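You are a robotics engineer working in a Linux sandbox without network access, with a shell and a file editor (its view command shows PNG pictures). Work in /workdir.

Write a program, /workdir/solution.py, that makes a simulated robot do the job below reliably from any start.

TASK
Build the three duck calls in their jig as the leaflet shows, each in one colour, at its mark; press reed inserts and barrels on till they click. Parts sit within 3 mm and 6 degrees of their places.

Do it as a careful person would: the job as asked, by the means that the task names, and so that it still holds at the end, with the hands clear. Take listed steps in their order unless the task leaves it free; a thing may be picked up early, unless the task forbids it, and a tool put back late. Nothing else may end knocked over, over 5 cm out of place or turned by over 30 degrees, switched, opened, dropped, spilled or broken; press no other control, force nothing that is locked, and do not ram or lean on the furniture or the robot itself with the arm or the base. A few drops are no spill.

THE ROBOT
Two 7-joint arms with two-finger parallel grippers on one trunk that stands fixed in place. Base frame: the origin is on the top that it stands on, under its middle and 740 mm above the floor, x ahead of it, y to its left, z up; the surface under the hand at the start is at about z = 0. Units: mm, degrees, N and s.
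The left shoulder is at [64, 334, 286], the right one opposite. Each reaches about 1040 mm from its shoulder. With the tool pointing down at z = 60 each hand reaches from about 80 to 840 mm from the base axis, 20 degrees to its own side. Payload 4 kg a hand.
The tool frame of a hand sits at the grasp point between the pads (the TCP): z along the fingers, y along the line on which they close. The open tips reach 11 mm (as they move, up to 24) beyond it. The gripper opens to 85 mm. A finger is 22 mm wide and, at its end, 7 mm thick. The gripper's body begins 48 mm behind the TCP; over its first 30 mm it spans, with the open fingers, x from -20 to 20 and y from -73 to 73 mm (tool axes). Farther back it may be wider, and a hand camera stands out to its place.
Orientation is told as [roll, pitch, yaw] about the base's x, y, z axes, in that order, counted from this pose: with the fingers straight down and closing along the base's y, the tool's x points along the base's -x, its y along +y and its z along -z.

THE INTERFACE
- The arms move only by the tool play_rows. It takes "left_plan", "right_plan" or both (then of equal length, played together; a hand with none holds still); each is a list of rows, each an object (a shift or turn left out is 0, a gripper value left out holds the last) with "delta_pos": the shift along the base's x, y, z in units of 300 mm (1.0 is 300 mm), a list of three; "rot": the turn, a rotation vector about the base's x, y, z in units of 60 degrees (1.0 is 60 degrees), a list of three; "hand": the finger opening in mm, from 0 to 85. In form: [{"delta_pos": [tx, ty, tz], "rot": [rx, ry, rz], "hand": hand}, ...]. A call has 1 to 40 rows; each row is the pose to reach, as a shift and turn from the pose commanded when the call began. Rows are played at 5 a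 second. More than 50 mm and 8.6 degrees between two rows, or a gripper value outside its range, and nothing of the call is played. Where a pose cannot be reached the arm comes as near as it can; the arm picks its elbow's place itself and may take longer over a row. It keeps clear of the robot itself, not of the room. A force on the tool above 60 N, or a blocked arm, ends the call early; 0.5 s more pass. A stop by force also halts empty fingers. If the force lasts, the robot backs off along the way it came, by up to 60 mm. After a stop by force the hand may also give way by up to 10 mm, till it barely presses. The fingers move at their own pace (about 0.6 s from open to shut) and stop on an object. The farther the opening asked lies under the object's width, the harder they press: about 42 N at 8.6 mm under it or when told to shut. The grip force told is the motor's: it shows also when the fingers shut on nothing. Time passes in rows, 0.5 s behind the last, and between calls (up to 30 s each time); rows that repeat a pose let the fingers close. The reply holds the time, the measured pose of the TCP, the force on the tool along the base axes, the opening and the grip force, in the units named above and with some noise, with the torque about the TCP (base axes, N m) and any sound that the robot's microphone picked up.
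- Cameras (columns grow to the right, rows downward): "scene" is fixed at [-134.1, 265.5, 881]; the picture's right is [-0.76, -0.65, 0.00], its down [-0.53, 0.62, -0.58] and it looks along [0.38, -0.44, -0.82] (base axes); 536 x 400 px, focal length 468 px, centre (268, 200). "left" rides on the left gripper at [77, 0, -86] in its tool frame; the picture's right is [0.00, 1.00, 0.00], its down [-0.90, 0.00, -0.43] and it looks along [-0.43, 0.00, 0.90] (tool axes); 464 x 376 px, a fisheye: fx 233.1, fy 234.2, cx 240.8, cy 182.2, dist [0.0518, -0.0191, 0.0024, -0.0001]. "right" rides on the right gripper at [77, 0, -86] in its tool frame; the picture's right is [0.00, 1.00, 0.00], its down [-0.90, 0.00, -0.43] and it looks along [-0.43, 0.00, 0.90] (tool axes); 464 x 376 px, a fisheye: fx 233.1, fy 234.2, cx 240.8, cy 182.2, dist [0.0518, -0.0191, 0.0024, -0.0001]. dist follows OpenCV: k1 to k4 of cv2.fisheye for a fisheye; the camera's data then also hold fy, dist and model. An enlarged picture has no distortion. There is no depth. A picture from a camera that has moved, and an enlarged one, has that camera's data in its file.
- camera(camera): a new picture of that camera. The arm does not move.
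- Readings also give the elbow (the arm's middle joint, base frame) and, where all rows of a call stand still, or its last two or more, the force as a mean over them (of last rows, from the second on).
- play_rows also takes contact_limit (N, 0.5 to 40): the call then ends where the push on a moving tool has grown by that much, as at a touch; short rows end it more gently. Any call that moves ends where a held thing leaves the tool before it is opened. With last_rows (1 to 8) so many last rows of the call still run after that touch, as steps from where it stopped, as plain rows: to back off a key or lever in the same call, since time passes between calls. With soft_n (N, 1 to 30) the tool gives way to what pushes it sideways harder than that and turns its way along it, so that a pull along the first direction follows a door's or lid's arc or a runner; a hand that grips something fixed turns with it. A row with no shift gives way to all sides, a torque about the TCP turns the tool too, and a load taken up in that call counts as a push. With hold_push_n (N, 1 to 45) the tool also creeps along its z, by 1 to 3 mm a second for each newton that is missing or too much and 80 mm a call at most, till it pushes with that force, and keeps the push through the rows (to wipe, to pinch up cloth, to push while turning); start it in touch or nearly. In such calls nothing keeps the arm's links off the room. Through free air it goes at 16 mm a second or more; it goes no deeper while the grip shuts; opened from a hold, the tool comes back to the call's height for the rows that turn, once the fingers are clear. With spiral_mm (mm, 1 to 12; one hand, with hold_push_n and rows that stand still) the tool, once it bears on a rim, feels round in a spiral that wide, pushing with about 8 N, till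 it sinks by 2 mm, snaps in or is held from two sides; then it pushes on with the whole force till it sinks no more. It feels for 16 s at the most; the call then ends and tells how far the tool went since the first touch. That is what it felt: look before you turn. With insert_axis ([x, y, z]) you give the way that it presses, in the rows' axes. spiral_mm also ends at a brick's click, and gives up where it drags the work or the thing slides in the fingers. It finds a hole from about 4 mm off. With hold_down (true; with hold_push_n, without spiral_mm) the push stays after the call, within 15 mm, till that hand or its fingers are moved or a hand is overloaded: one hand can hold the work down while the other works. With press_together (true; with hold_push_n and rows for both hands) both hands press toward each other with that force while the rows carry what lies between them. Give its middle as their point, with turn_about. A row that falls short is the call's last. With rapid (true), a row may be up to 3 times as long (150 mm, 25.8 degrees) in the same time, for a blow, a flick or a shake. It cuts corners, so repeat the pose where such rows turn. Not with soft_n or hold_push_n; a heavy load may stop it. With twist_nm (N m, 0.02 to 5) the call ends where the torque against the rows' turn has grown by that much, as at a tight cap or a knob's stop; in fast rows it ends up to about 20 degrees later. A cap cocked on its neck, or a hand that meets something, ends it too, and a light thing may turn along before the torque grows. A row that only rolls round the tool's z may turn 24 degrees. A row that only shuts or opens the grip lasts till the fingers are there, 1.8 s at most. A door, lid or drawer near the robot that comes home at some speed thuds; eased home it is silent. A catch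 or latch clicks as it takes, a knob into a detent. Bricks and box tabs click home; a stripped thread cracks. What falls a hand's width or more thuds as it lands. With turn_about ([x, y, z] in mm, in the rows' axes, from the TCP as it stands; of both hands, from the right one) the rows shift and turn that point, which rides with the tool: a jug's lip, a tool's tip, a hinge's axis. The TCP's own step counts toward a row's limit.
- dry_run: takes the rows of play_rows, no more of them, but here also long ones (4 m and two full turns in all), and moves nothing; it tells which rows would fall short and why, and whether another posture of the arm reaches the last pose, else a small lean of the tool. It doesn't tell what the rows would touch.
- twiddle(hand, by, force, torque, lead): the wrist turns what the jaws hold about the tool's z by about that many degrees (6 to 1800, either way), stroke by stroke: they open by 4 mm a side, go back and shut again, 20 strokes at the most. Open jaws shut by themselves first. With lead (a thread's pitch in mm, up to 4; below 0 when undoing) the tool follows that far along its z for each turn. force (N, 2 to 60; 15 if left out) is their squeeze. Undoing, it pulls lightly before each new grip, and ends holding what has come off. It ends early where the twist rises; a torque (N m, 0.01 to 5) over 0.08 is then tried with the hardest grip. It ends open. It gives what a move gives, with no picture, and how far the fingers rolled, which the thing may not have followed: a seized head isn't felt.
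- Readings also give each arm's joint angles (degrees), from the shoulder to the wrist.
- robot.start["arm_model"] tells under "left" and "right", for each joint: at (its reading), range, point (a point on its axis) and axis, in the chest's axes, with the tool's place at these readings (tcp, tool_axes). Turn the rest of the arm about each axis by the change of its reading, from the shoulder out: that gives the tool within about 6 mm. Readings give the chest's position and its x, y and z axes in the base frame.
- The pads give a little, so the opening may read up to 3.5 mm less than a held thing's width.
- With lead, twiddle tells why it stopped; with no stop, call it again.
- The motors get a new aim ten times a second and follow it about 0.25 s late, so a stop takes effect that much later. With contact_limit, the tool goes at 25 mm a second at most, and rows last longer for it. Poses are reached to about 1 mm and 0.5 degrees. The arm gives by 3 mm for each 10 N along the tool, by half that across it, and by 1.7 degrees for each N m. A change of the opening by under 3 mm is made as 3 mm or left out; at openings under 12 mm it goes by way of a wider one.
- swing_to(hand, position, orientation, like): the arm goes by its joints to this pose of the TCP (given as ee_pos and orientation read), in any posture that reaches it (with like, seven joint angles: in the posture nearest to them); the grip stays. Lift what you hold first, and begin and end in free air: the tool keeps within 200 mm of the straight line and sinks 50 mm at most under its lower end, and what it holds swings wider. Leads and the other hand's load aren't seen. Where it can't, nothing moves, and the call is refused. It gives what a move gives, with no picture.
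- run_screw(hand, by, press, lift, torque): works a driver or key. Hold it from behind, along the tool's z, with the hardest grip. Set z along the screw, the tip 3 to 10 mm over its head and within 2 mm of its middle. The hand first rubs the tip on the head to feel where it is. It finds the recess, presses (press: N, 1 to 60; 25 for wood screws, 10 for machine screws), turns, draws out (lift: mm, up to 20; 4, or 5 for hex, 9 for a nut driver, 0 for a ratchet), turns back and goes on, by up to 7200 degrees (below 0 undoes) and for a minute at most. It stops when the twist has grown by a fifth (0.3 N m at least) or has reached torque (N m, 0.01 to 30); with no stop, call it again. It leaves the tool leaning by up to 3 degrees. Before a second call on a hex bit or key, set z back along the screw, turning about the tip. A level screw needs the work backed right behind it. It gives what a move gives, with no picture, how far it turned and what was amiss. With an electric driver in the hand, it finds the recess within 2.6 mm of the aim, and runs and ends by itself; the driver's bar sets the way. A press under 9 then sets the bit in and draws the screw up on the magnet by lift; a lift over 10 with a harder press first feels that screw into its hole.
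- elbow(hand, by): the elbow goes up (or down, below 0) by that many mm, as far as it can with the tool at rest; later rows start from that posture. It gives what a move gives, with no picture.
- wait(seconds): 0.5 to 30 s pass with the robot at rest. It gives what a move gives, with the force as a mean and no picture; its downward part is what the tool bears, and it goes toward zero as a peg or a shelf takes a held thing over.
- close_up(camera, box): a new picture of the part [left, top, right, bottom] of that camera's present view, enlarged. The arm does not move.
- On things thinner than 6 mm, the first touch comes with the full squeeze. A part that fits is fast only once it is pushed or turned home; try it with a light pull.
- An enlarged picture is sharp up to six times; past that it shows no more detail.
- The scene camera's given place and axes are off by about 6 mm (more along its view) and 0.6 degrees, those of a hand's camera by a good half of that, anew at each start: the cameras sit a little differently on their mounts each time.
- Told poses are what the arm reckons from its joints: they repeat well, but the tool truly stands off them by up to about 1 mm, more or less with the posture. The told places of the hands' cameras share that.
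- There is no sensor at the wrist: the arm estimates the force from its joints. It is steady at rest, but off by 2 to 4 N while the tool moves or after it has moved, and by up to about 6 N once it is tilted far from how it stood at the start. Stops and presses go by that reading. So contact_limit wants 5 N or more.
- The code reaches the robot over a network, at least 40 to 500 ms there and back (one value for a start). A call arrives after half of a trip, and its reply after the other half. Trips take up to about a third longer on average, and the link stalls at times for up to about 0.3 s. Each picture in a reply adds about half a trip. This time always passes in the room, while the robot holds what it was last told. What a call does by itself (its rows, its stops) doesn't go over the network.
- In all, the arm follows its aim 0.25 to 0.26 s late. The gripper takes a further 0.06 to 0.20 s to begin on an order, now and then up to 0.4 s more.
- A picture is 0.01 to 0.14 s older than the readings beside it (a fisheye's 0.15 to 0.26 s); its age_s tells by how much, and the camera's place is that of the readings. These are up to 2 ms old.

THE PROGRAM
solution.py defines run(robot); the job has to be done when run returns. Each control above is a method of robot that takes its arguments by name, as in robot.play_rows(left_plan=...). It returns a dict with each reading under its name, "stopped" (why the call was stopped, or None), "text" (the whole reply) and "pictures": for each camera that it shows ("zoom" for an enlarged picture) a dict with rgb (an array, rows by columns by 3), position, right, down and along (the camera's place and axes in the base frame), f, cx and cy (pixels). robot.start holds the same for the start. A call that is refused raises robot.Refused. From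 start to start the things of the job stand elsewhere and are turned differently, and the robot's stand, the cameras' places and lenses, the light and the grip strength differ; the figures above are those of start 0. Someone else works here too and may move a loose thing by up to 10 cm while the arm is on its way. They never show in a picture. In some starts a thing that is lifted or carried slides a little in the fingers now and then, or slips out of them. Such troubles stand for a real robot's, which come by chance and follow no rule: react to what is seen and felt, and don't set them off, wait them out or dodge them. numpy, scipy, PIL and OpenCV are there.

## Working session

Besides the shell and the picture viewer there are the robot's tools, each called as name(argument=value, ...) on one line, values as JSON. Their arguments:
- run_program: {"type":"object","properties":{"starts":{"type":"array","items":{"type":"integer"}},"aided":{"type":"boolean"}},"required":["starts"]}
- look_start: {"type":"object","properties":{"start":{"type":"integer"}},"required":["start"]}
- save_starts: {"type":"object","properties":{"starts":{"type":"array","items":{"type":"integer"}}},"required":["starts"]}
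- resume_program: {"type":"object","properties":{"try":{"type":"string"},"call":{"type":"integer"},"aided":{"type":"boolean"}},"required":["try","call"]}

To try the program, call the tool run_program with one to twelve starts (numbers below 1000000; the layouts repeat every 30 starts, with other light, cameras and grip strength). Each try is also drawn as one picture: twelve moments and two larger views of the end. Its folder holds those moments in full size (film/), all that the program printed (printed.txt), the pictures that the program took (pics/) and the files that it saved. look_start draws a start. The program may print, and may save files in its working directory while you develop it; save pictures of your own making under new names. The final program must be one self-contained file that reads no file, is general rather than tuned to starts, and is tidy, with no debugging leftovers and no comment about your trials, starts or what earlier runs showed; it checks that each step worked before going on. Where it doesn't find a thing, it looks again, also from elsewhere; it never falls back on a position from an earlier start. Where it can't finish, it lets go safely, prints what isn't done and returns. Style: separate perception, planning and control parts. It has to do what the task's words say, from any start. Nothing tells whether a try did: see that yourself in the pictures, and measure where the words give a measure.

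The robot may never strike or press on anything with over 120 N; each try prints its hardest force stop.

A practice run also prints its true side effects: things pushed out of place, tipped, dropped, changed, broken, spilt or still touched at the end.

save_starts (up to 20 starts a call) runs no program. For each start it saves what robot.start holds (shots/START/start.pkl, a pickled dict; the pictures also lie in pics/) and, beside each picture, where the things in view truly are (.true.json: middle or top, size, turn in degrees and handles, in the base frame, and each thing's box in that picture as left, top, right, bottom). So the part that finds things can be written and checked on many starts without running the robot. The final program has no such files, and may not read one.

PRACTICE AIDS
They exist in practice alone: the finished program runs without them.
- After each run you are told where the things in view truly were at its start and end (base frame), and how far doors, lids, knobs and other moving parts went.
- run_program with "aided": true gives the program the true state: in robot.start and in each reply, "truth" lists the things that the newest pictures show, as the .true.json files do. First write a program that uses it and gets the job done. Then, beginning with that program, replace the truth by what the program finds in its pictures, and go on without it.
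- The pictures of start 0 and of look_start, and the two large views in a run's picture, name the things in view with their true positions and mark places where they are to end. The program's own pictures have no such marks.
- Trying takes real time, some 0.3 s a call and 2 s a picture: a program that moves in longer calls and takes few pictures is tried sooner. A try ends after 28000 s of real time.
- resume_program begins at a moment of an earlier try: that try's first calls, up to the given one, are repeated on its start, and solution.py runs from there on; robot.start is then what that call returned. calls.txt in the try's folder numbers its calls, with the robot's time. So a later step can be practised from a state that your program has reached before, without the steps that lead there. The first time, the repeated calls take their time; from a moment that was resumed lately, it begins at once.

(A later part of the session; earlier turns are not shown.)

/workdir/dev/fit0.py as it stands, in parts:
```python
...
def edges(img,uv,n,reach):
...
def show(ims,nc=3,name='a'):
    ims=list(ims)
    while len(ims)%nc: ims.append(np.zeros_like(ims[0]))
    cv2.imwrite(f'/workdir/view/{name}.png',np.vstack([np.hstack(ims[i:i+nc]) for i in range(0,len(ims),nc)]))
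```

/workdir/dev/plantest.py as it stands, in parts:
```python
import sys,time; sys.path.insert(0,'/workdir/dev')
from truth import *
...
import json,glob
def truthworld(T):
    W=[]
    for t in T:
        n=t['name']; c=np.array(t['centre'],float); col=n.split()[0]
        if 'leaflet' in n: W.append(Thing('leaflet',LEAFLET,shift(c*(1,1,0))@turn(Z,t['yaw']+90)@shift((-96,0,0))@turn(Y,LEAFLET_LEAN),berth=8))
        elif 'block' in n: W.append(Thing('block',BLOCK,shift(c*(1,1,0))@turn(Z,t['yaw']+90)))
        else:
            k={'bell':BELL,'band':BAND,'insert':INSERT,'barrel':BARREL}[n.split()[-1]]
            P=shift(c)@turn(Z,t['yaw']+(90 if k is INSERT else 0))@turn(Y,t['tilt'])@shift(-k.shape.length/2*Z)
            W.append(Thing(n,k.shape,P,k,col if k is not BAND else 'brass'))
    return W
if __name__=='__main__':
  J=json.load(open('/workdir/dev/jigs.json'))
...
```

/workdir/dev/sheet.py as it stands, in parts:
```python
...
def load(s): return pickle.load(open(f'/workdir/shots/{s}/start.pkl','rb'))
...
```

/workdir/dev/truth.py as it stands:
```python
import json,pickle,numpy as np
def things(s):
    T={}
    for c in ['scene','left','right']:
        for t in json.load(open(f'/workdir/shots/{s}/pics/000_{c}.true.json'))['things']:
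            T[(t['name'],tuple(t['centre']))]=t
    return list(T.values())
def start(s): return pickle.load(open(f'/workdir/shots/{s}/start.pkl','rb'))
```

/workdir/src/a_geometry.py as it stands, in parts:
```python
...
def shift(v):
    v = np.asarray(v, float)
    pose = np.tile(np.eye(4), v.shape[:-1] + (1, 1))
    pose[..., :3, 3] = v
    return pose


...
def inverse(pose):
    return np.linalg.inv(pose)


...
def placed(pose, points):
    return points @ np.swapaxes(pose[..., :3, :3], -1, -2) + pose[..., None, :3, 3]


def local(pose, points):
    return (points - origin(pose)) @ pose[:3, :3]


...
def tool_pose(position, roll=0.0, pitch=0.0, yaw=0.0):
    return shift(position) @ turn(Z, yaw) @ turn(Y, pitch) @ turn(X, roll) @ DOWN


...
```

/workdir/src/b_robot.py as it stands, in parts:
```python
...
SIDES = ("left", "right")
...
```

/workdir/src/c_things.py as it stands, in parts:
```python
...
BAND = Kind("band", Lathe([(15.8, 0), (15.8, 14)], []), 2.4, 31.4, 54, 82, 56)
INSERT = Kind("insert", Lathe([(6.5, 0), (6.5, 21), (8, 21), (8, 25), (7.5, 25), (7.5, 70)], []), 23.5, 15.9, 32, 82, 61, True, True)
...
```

run_program(starts=[0,1])

```text
start 0: the program ran to its end; ended at 113 s after 78 calls; force stops 0; side effects: none; picture: runs/015_start0/film.png
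truly, at the start (base frame, mm): orange call bell middle [394.0, 133.0, 37.0], turned -175.0 degrees; brass band middle [351.0, -440.0, 7.0], turned 71.0 degrees; green call bell middle [289.0, -55.0, 37.0], turned -111.0 degrees; brass band middle [407.0, -283.0, 7.0], turned 12.0 degrees; white call bell middle [252.0, 248.0, 37.0], turned 63.0 degrees; brass band middle [174.0, -183.0, 7.0], turned -117.0 degrees; orange reed insert middle [462.0, 67.0, 39.0], turned -95.0 degrees; orange call barrel middle [182.0, -281.0, 16.0], turned -69.0 degrees; green reed insert middle [466.0, 115.0, 39.0], turned -95.0 degrees; green call barrel middle [216.0, -407.0, 16.0], turned -87.0 degrees; white reed insert middle [470.0, 163.0, 39.0], turned -95.0 degrees; white call barrel middle [158.0, -46.0, 16.0], turned 30.0 degrees; reed block middle [466.0, 115.0, 10.0], turned -95.0 degrees; duck call set leaflet middle [617.0, -88.0, 133.0], turned -88.0 degrees
truly, at the end (base frame, mm): orange call bell middle [394.0, 133.0, 37.0], turned -175.0 degrees; brass band middle [351.0, -440.0, 7.0], turned 71.0 degrees; green call bell middle [289.0, -55.0, 37.0], turned -111.0 degrees; brass band middle [407.0, -283.0, 7.0], turned 12.0 degrees; white call bell middle [252.0, 248.0, 37.0], turned 63.0 degrees; brass band middle [174.0, -183.0, 7.0], turned -117.0 degrees; orange reed insert middle [462.0, 67.0, 39.0], turned -95.0 degrees; orange call barrel middle [182.0, -281.0, 16.0], turned -69.0 degrees; green reed insert middle [466.0, 115.0, 39.0], turned -95.0 degrees; green call barrel middle [216.0, -407.0, 16.0], turned -87.0 degrees; white reed insert middle [470.0, 163.0, 39.0], turned -95.0 degrees; white call barrel middle [158.0, -46.0, 16.0], turned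 30.0 degrees
left [-1.4  0.1 -1.2  0.  -0.1  0.   0.4] [230.  499.8 349.6] 30.3
left [-1.3 -0.1 -1.2  0.2 -0.1 -0.2  0.1] [309.7 330.1 349.6] 41.6
left [-4.6  0.1 -4.8 -0.   0.  -0.  -0.1] [229.6  39.8 349.9] 50.0
left [ 1.7 -0.2  2.1  0.2 -0.4 -0.1  0.4] [400.  190.1 349.9] 61.7
right [-0.9  0.1 -0.9 -0.1 -0.   0.  -0.1] [ 230.1 -500.1  349.9] 73.3
right [-1.4 -0.1 -1.1  0.1 -0.2 -0.1  0.4] [ 310.2 -330.1  349.8] 84.7
right [-3.5  0.1 -3.7 -0.2  0.1 -0.  -0.1] [230.2 -39.8 350. ] 93.2
right [ 2.  -0.1  2.5  0.1 -0.5  0.1  0.8] [ 399.6 -190.1  350.1] 104.8

start 1: the program ran to its end; ended at 90 s after 76 calls; force stops 0; side effects: none; picture: runs/015_start1/film.png
truly, at the start (base frame, mm): orange call bell middle [346.0, 249.0, 37.0], turned -67.0 degrees; brass band middle [369.0, -484.0, 7.0], turned 30.0 degrees; green call bell middle [93.0, 166.0, 37.0], turned 180.0 degrees; brass band middle [512.0, -337.0, 7.0], turned 89.0 degrees; white call bell middle [177.0, -120.0, 37.0], turned -1.0 degrees; brass band middle [285.0, -433.0, 7.0], turned 63.0 degrees; orange reed insert middle [312.0, 65.0, 39.0], turned -61.0 degrees; orange call barrel middle [61.0, -477.0, 16.0], turned 85.0 degrees; green reed insert middle [289.0, 108.0, 39.0], turned -61.0 degrees; green call barrel middle [415.0, -204.0, 16.0], turned 70.0 degrees; white reed insert middle [266.0, 150.0, 39.0], turned -61.0 degrees; white call barrel middle [367.0, -145.0, 16.0], turned -103.0 degrees; duck call set leaflet middle [577.0, -61.0, 133.0], turned -93.0 degrees; reed block middle [289.0, 108.0, 10.0], turned -61.0 degrees
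truly, at the end (base frame, mm): orange call bell middle [346.0, 249.0, 37.0], turned -67.0 degrees; brass band middle [369.0, -484.0, 7.0], turned 30.0 degrees; green call bell middle [93.0, 166.0, 37.0], turned 180.0 degrees; brass band middle [512.0, -337.0, 7.0], turned 89.0 degrees; white call bell middle [177.0, -120.0, 37.0], turned -1.0 degrees; brass band middle [285.0, -433.0, 7.0], turned 63.0 degrees; orange reed insert middle [312.0, 65.0, 39.0], turned -61.0 degrees; orange call barrel middle [61.0, -477.0, 16.0], turned 85.0 degrees; green reed insert middle [289.0, 108.0, 39.0], turned -61.0 degrees; green call barrel middle [415.0, -204.0, 16.0], turned 70.0 degrees; white reed insert middle [266.0, 150.0, 39.0], turned -61.0 degrees; white call barrel middle [367.0, -145.0, 16.0], turned -103.0 degrees
left [-0.7 -0.2 -0.7  0.1  0.1 -0.1 -0.2] [229.7 500.  350. ] 24.8
left [-0.9 -0.  -0.7  0.  -0.1  0.   0.2] [310.  330.  349.5] 34.1
left [-4.4  0.3 -4.9 -0.3  0.3  0.1 -0.6] [229.9  40.  349.8] 39.7
left [ 1.4 -0.1  1.9  0.1 -0.5 -0.1  0.8] [400.3 189.9 349.9] 49.5
right [-1.2 -0.  -0.6  0.1 -0.3 -0.1  0.6] [ 230.1 -500.3  349.9] 58.9
right [-1.3 -0.  -1.2  0.  -0.1 -0.   0.1] [ 310.  -329.6  349.7] 68.2
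right [-5.5  0.1 -5.9  0.   0.4 -0.  -0.6] [229.6 -40.1 349.6] 74.5
right [ 1.1  0.1  1.3 -0.1 -0.2  0.1  0.1] [ 399.9 -189.5  349.9] 84.2
```

```bash
cd /workdir; python3 - <<'E'
import pickle,cv2,numpy as np
st,out=pickle.load(open('runs/015_start1/survey.pkl','rb'))
print([(round(p['f']),round(p['cx']),round(p['cy'])) for s,p,r in out[:6]])
ims=[cv2.resize(cv2.imdecode(p['rgb'],1)[:,:,::-1],(232,232),interpolation=cv2.INTER_AREA) for s,p,r in out]
G=[np.vstack([np.hstack(ims[i:i+3]),np.hstack(ims[i+3:i+6])]) for i in range(0,48,6)]
cv2.imwrite('view/a.png',np.vstack([np.hstack([G[1],G[2]]),np.hstack([G[3],G[4]]),np.hstack([G[5],G[7]])]))
E
```

```text
[(440, 570, 557), (621, 231, 599), (439, -107, 557), (599, 607, 250), (792, 231, 251), (598, -144, 250)]
```

View /workdir/view/a.png

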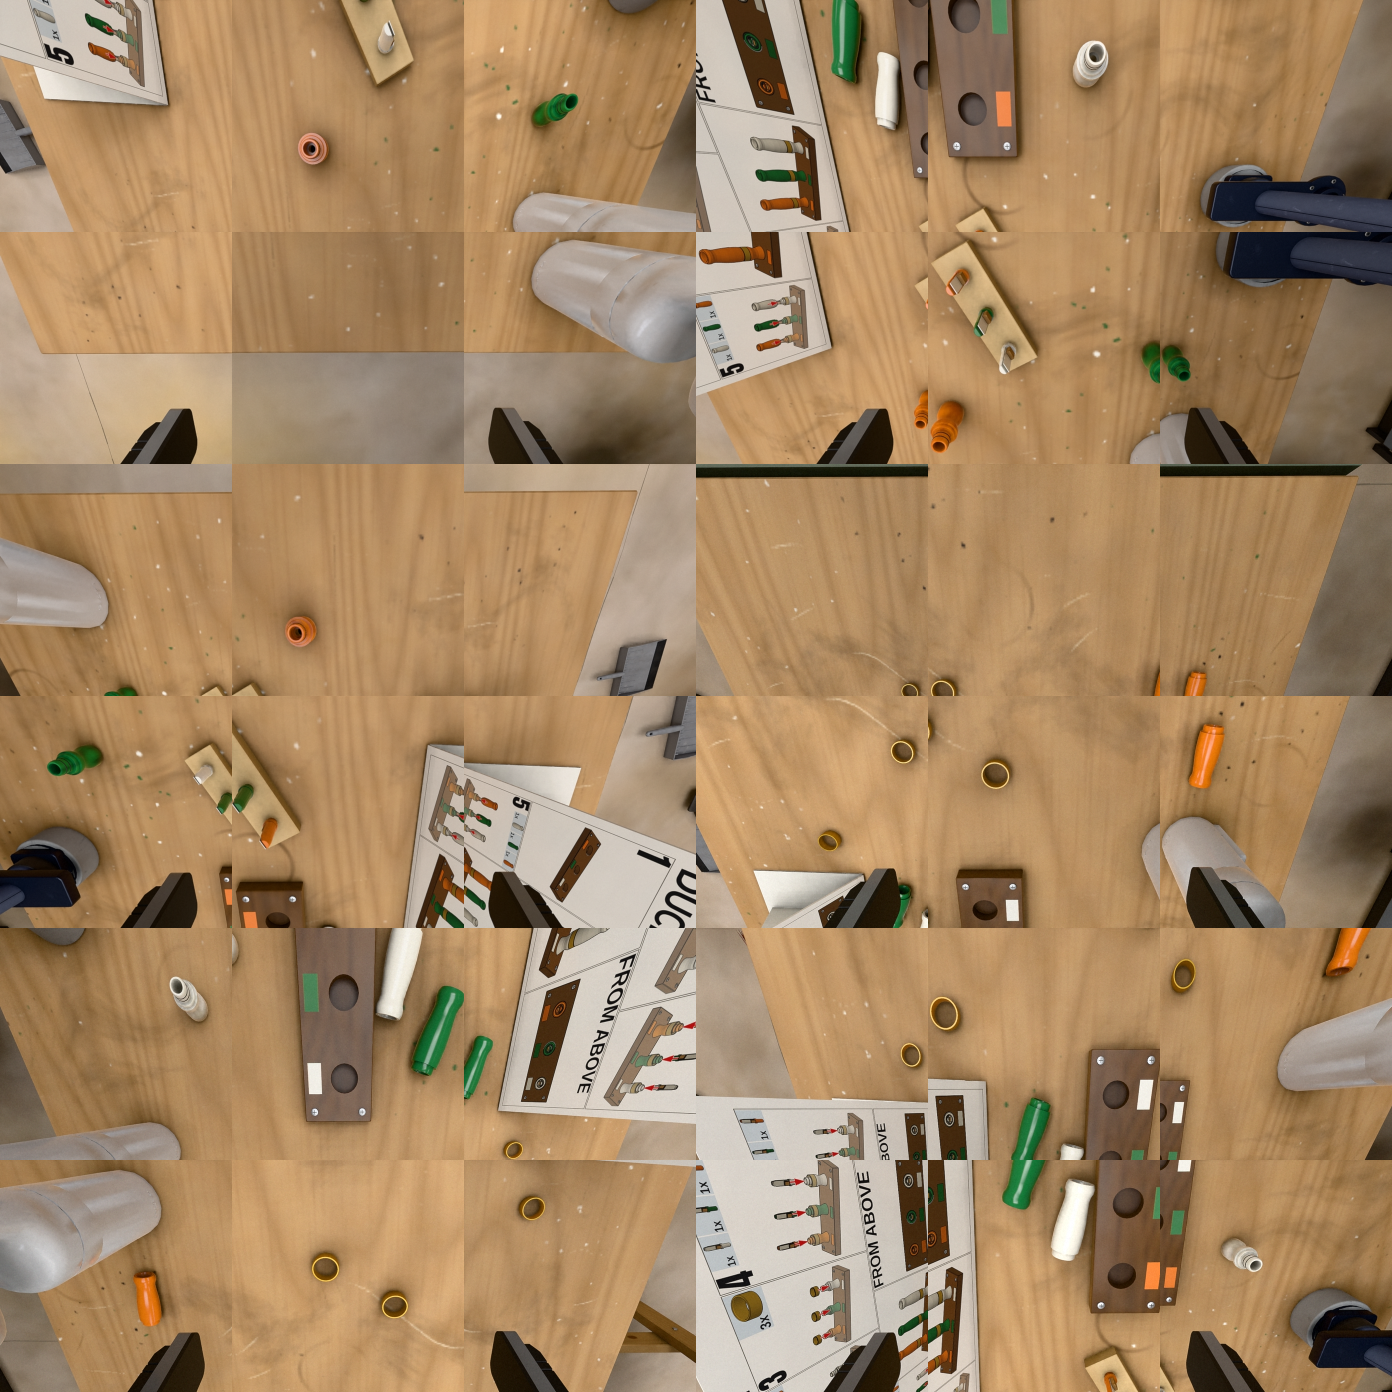

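```bash
cd /workdir/src; cat > d_perception.py <<'E'


# ======================================================================================
# Perception
# ======================================================================================

def log_colour(rgb):
    """Redness, yellowness and brightness, as logarithms."""
    red, green, blue = np.log(rgb + 6.0).transpose(2, 0, 1)
    return np.dstack([red - green, green - blue, 0.3 * red + 0.6 * green + 0.1 * blue])


def over(value, threshold, softness):
    return np.clip(0.5 + (value - threshold) / (2 * softness), 0, 1)


class Camera:
    """A hand's camera: where it sits, and how the table looks to it."""

    def __init__(self, side, start):
        self.lens = start["pictures"][side]
        tool = tool_pose(start[f"{side}_ee_pos"], *start[f"{side}_orientation"])
        self.mount = inverse(tool) @ self.told_pose(self.lens)
        self.correction = np.eye(4)
        self.table = None

    @staticmethod
    def told_pose(picture):
        pose = shift(picture["position"])
        pose[:3, :3] = Rotation.from_matrix(np.transpose([picture[k] for k in ("right", "down", "along")])).as_matrix()
        return pose

    def box(self, tool, points, border=6):
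        """A square part of the fisheye picture that holds the points."""
        x, y, z = local(tool @ self.mount @ self.correction, points).T
        r = np.hypot(x, y) + 1e-9
        angle = np.arctan2(r, z)
        angle = angle * np.polyval([*self.lens["dist"][::-1], 1], angle ** 2)
        pixels = np.c_[self.lens["cx"] + self.lens["f"] * angle * x / r, self.lens["cy"] + self.lens["fy"] * angle * y / r]
        size = np.array(self.lens["rgb"].shape[1::-1])
        half = np.clip(np.ptp(pixels, axis=0).max() / 2 + border, 40, 150)
        centre = np.clip((pixels.min(0) + pixels.max(0)) / 2, half, size - half)
        return np.r_[centre - half, centre + half]

    def learn_table(self, pictures):
        """The commonest hue in pictures from high up is the table's."""
        hues = np.vstack([log_colour(cv2.resize(p["rgb"], (58, 58), interpolation=cv2.INTER_AREA).astype(np.float32))
                          .reshape(-1, 3)[:, :2] for p in pictures])
        counts, *bins = np.histogram2d(*hues.T, bins=(np.arange(0.1, 0.8, 0.02), np.arange(0.1, 1.2, 0.03)))
        peak = np.unravel_index(cv2.GaussianBlur(counts, (0, 0), 1.5).argmax(), counts.shape)
        hue = np.array([edges[i] for edges, i in zip(bins, peak)])
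        for _ in range(3):
            hue = np.median(hues[(np.abs(hues - hue) < (0.08, 0.14)).all(1)], axis=0)
        self.table = hue

    def levelled(self, picture):
        """The picture in log colours relative to the table, whatever its exposure."""
        image = log_colour(cv2.GaussianBlur(picture["rgb"].astype(np.float32), (0, 0), 0.8))
        image[..., :2] -= self.table
        table = (np.abs(image[..., :2]) < (0.06, 0.12)).all(-1)
        image[..., 2] -= np.percentile(image[..., 2][table] if table.mean() > 0.04 else image[..., 2], 65)
        return image


class View:
    """One or more enlarged pictures from one place, joined into one image."""

    def __init__(self, camera, pictures, robot_spheres):
        self.camera, self.robot_spheres = camera, robot_spheres
        self.told = camera.told_pose(pictures[0])
        self.focal = float(np.median([p["f"] for p in pictures])) * (1 if len(pictures) == 1 else 0.8)
        scales = [self.focal / p["f"] for p in pictures]
        lows = np.array([(-p["cx"] * k, -p["cy"] * k) for p, k in zip(pictures, scales)])
        highs = lows + [np.multiply(p["rgb"].shape[1::-1], k) for p, k in zip(pictures, scales)]
        self.centre = -lows.min(0) - 0.5
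        self.size = tuple(int(v) for v in np.round(highs.max(0) - lows.min(0)))
        self.image = np.zeros((*self.size[::-1], 3), np.float32)
        self.filled = np.zeros(self.size[::-1], np.uint8)
        for picture, k, low in sorted(zip(pictures, scales, lows - lows.min(0)), key=lambda item: -item[1]):
            warp = np.c_[k * np.eye(2), low + (k - 1) / 2]
            inside = cv2.warpAffine(np.ones(picture["rgb"].shape[:2], np.uint8), warp, self.size, flags=cv2.INTER_NEAREST)
            tile = cv2.warpAffine(camera.levelled(picture), warp, self.size, borderMode=cv2.BORDER_REPLICATE)
            self.image[inside > 0], self.filled = tile[inside > 0], self.filled | inside
        self.maps = {}

    @property
    def pose(self):
        return self.told @ self.camera.correction

    def project(self, points, pose=None):
        seen = local(self.pose if pose is None else pose, points)
        return self.centre + self.focal * seen[..., :2] / np.maximum(seen[..., 2:], 1.0)

    def read(self, image, pixels):
        """The image's values at the pixels, zero outside."""
        column, row = np.moveaxis(np.clip(np.rint(pixels), -1, self.size).astype(int), -1, 0)
        inside = (column >= 0) & (row >= 0) & (column < self.size[0]) & (row < self.size[1])
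        return image[row * inside, column * inside] * inside
E
cat > ../dev/lab.py <<'E'
import sys,time,glob,pickle,json; sys.path.insert(0,'/workdir/dev')
from truth import *
exec(''.join(open(f).read() for f in sorted(glob.glob('/workdir/src/[a-g]_*.py'))))
np.set_printoptions(precision=2,suppress=True,linewidth=170)
_s=open('/workdir/dev/plantest.py').read(); exec(_s[_s.index('def truthworld'):_s.index("if __name__")])
def truth_of(s):
    s%=30; return truthworld({(t['name'],tuple(t['centre'])):t for u in (s,s+30) if u<50 for t in things(u)}.values())
def unpack(p): p=dict(p); p['rgb']=cv2.imdecode(p['rgb'],1); return p
def rgb_of(v):
    a,b,l=(v.image+[*v.camera.table,np.log(150)]).transpose(2,0,1); g=l-.3*a+.1*b
    return (np.clip(np.exp(np.dstack([g-b,g,g+a]))-6,0,255)*v.filled[...,None]).astype(np.uint8)
def sheet(ims,nc=3,name='a',w=464):
    ims=[cv2.resize(i,(w,int(w*ims[0].shape[0]/ims[0].shape[1])),interpolation=cv2.INTER_AREA) for i in ims]
    while len(ims)%nc: ims.append(np.zeros_like(ims[0]))
    cv2.imwrite(f'/workdir/view/{name}.png',np.vstack([np.hstack(ims[i:i+nc]) for i in range(0,len(ims),nc)]))
E
cat > ../dev/t1.py <<'E'
from lab import *
F={}
for run in sorted(glob.glob('/workdir/runs/015_*')):
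    st,out=pickle.load(open(run+'/survey.pkl','rb')); s=int(run.split('start')[1]); W=truth_of(s)
    cams={h:Camera(h,st) for h in SIDES}
    for h in SIDES: cams[h].learn_table([unpack(p) for k,p,r in out if k==h]); print(cams[h].table)
    t=time.time(); V=[View(cams[out[i][0]],[unpack(p) for k,p,r in out[i:i+6]],None) for i in range(0,48,6)]; print(time.time()-t,V[0].size)
    for v in V:
        for w in W:
            if w.name=='leaflet': continue
            P=placed(w.pose,np.array([(x,y,20) for x in (-15,15) for y in (-65,-24,24,65)]) if w.name=='block' else np.linspace(.15,.85,8)[:,None]*w.shape.length*Z)
            if w.kind is BAND: continue
            uv=v.project(P)
            if v.read(v.filled,uv).all(): F.setdefault(w.name if w.kind is INSERT else w.colour or 'block',[]).append(np.median(v.read(v.image.transpose(0,1,2)[...,0],uv)[:,None]*X+v.read(v.image[...,1],uv)[:,None]*Y+v.read(v.image[...,2],uv)[:,None]*Z,axis=0))
for k in F: print(k,' '.join('(%.2f %.2f %.2f)'%tuple(f) for f in F[k]))
v=V[7]; im=lambda x,k: cv2.applyColorMap(np.clip(128+x*k,0,255).astype(np.uint8),cv2.COLORMAP_TURBO)
sheet([rgb_of(v),im(v.image[...,0],300),im(v.image[...,1],200),im(v.image[...,2],120)],2,w=700)
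E
cd ../dev; python3 t1.py
```

```text
[0.25 0.41]
[0.28 0.46]
1.6151058673858643 (1243, 779)
[0.25 0.37]
[0.24 0.37]
1.58256196975708 (1243, 779)
orange (0.44 1.32 -0.70) (0.44 1.83 -0.69) (0.41 1.55 -0.58) (0.38 1.09 -0.15) (0.21 0.00 0.11) (0.41 1.68 -0.69) (0.31 0.37 0.04) (0.13 -0.07 0.18) (0.11 -0.15 -0.19) (0.45 1.89 -0.60) (0.33 0.35 -1.25) (0.19 -0.06 0.22) (0.25 0.09 0.11)
white (-0.12 -0.17 -0.67) (-0.17 -0.27 0.00) (-0.23 -0.34 0.47) (-0.19 -0.30 0.26) (-0.22 -0.32 0.42) (-0.22 -0.33 0.44) (-0.21 -0.31 0.40) (-0.16 -0.25 -0.36) (-0.22 -0.31 0.36) (-0.20 -0.26 0.02) (-0.23 -0.34 0.48) (-0.17 -0.25 0.01) (-0.22 -0.32 0.41) (-0.19 -0.25 0.16) (-0.24 -0.36 0.44)
green reed insert (0.00 0.66 -0.84) (-0.04 0.60 -0.68) (-0.01 0.42 -0.68) (-0.03 0.56 -0.73) (-0.00 0.51 -0.74) (-0.60 0.93 -0.97) (-0.07 -0.09 -0.19)
white reed insert (-0.00 0.14 -0.51) (-0.03 0.15 -0.47) (0.02 0.14 -0.43) (-0.06 0.05 -0.44) (-0.13 -0.22 0.03) (-0.00 0.03 -0.40) (-0.13 -0.22 0.11) (-0.07 -0.11 -0.12)
block (-0.09 -0.08 0.21) (-0.09 -0.07 0.19) (-0.08 -0.07 0.21) (-0.09 -0.08 0.20) (-0.08 -0.05 0.18) (-0.08 -0.04 0.12) (-0.09 -0.07 0.20)
green (-0.56 0.09 -0.84) (-0.46 -0.26 0.10) (-1.76 0.37 -0.81) (-0.80 0.63 -1.01) (-1.34 0.93 -1.26) (-0.89 0.05 -0.30) (-1.71 0.59 -1.01) (-1.60 0.72 -0.97) (-1.82 0.36 -0.95) (-1.33 0.68 -0.96) (0.07 0.63 -1.66) (-0.47 -0.22 0.08) (-1.58 0.50 -0.93) (-0.92 0.04 -0.43) (-0.49 -0.19 0.04)
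orange reed insert (0.13 0.56 -0.68) (0.17 0.69 -0.73) (0.14 0.52 -0.64) (0.18 0.60 -0.53) (0.44 1.77 -0.68) (-0.05 -0.07 -0.29)
```

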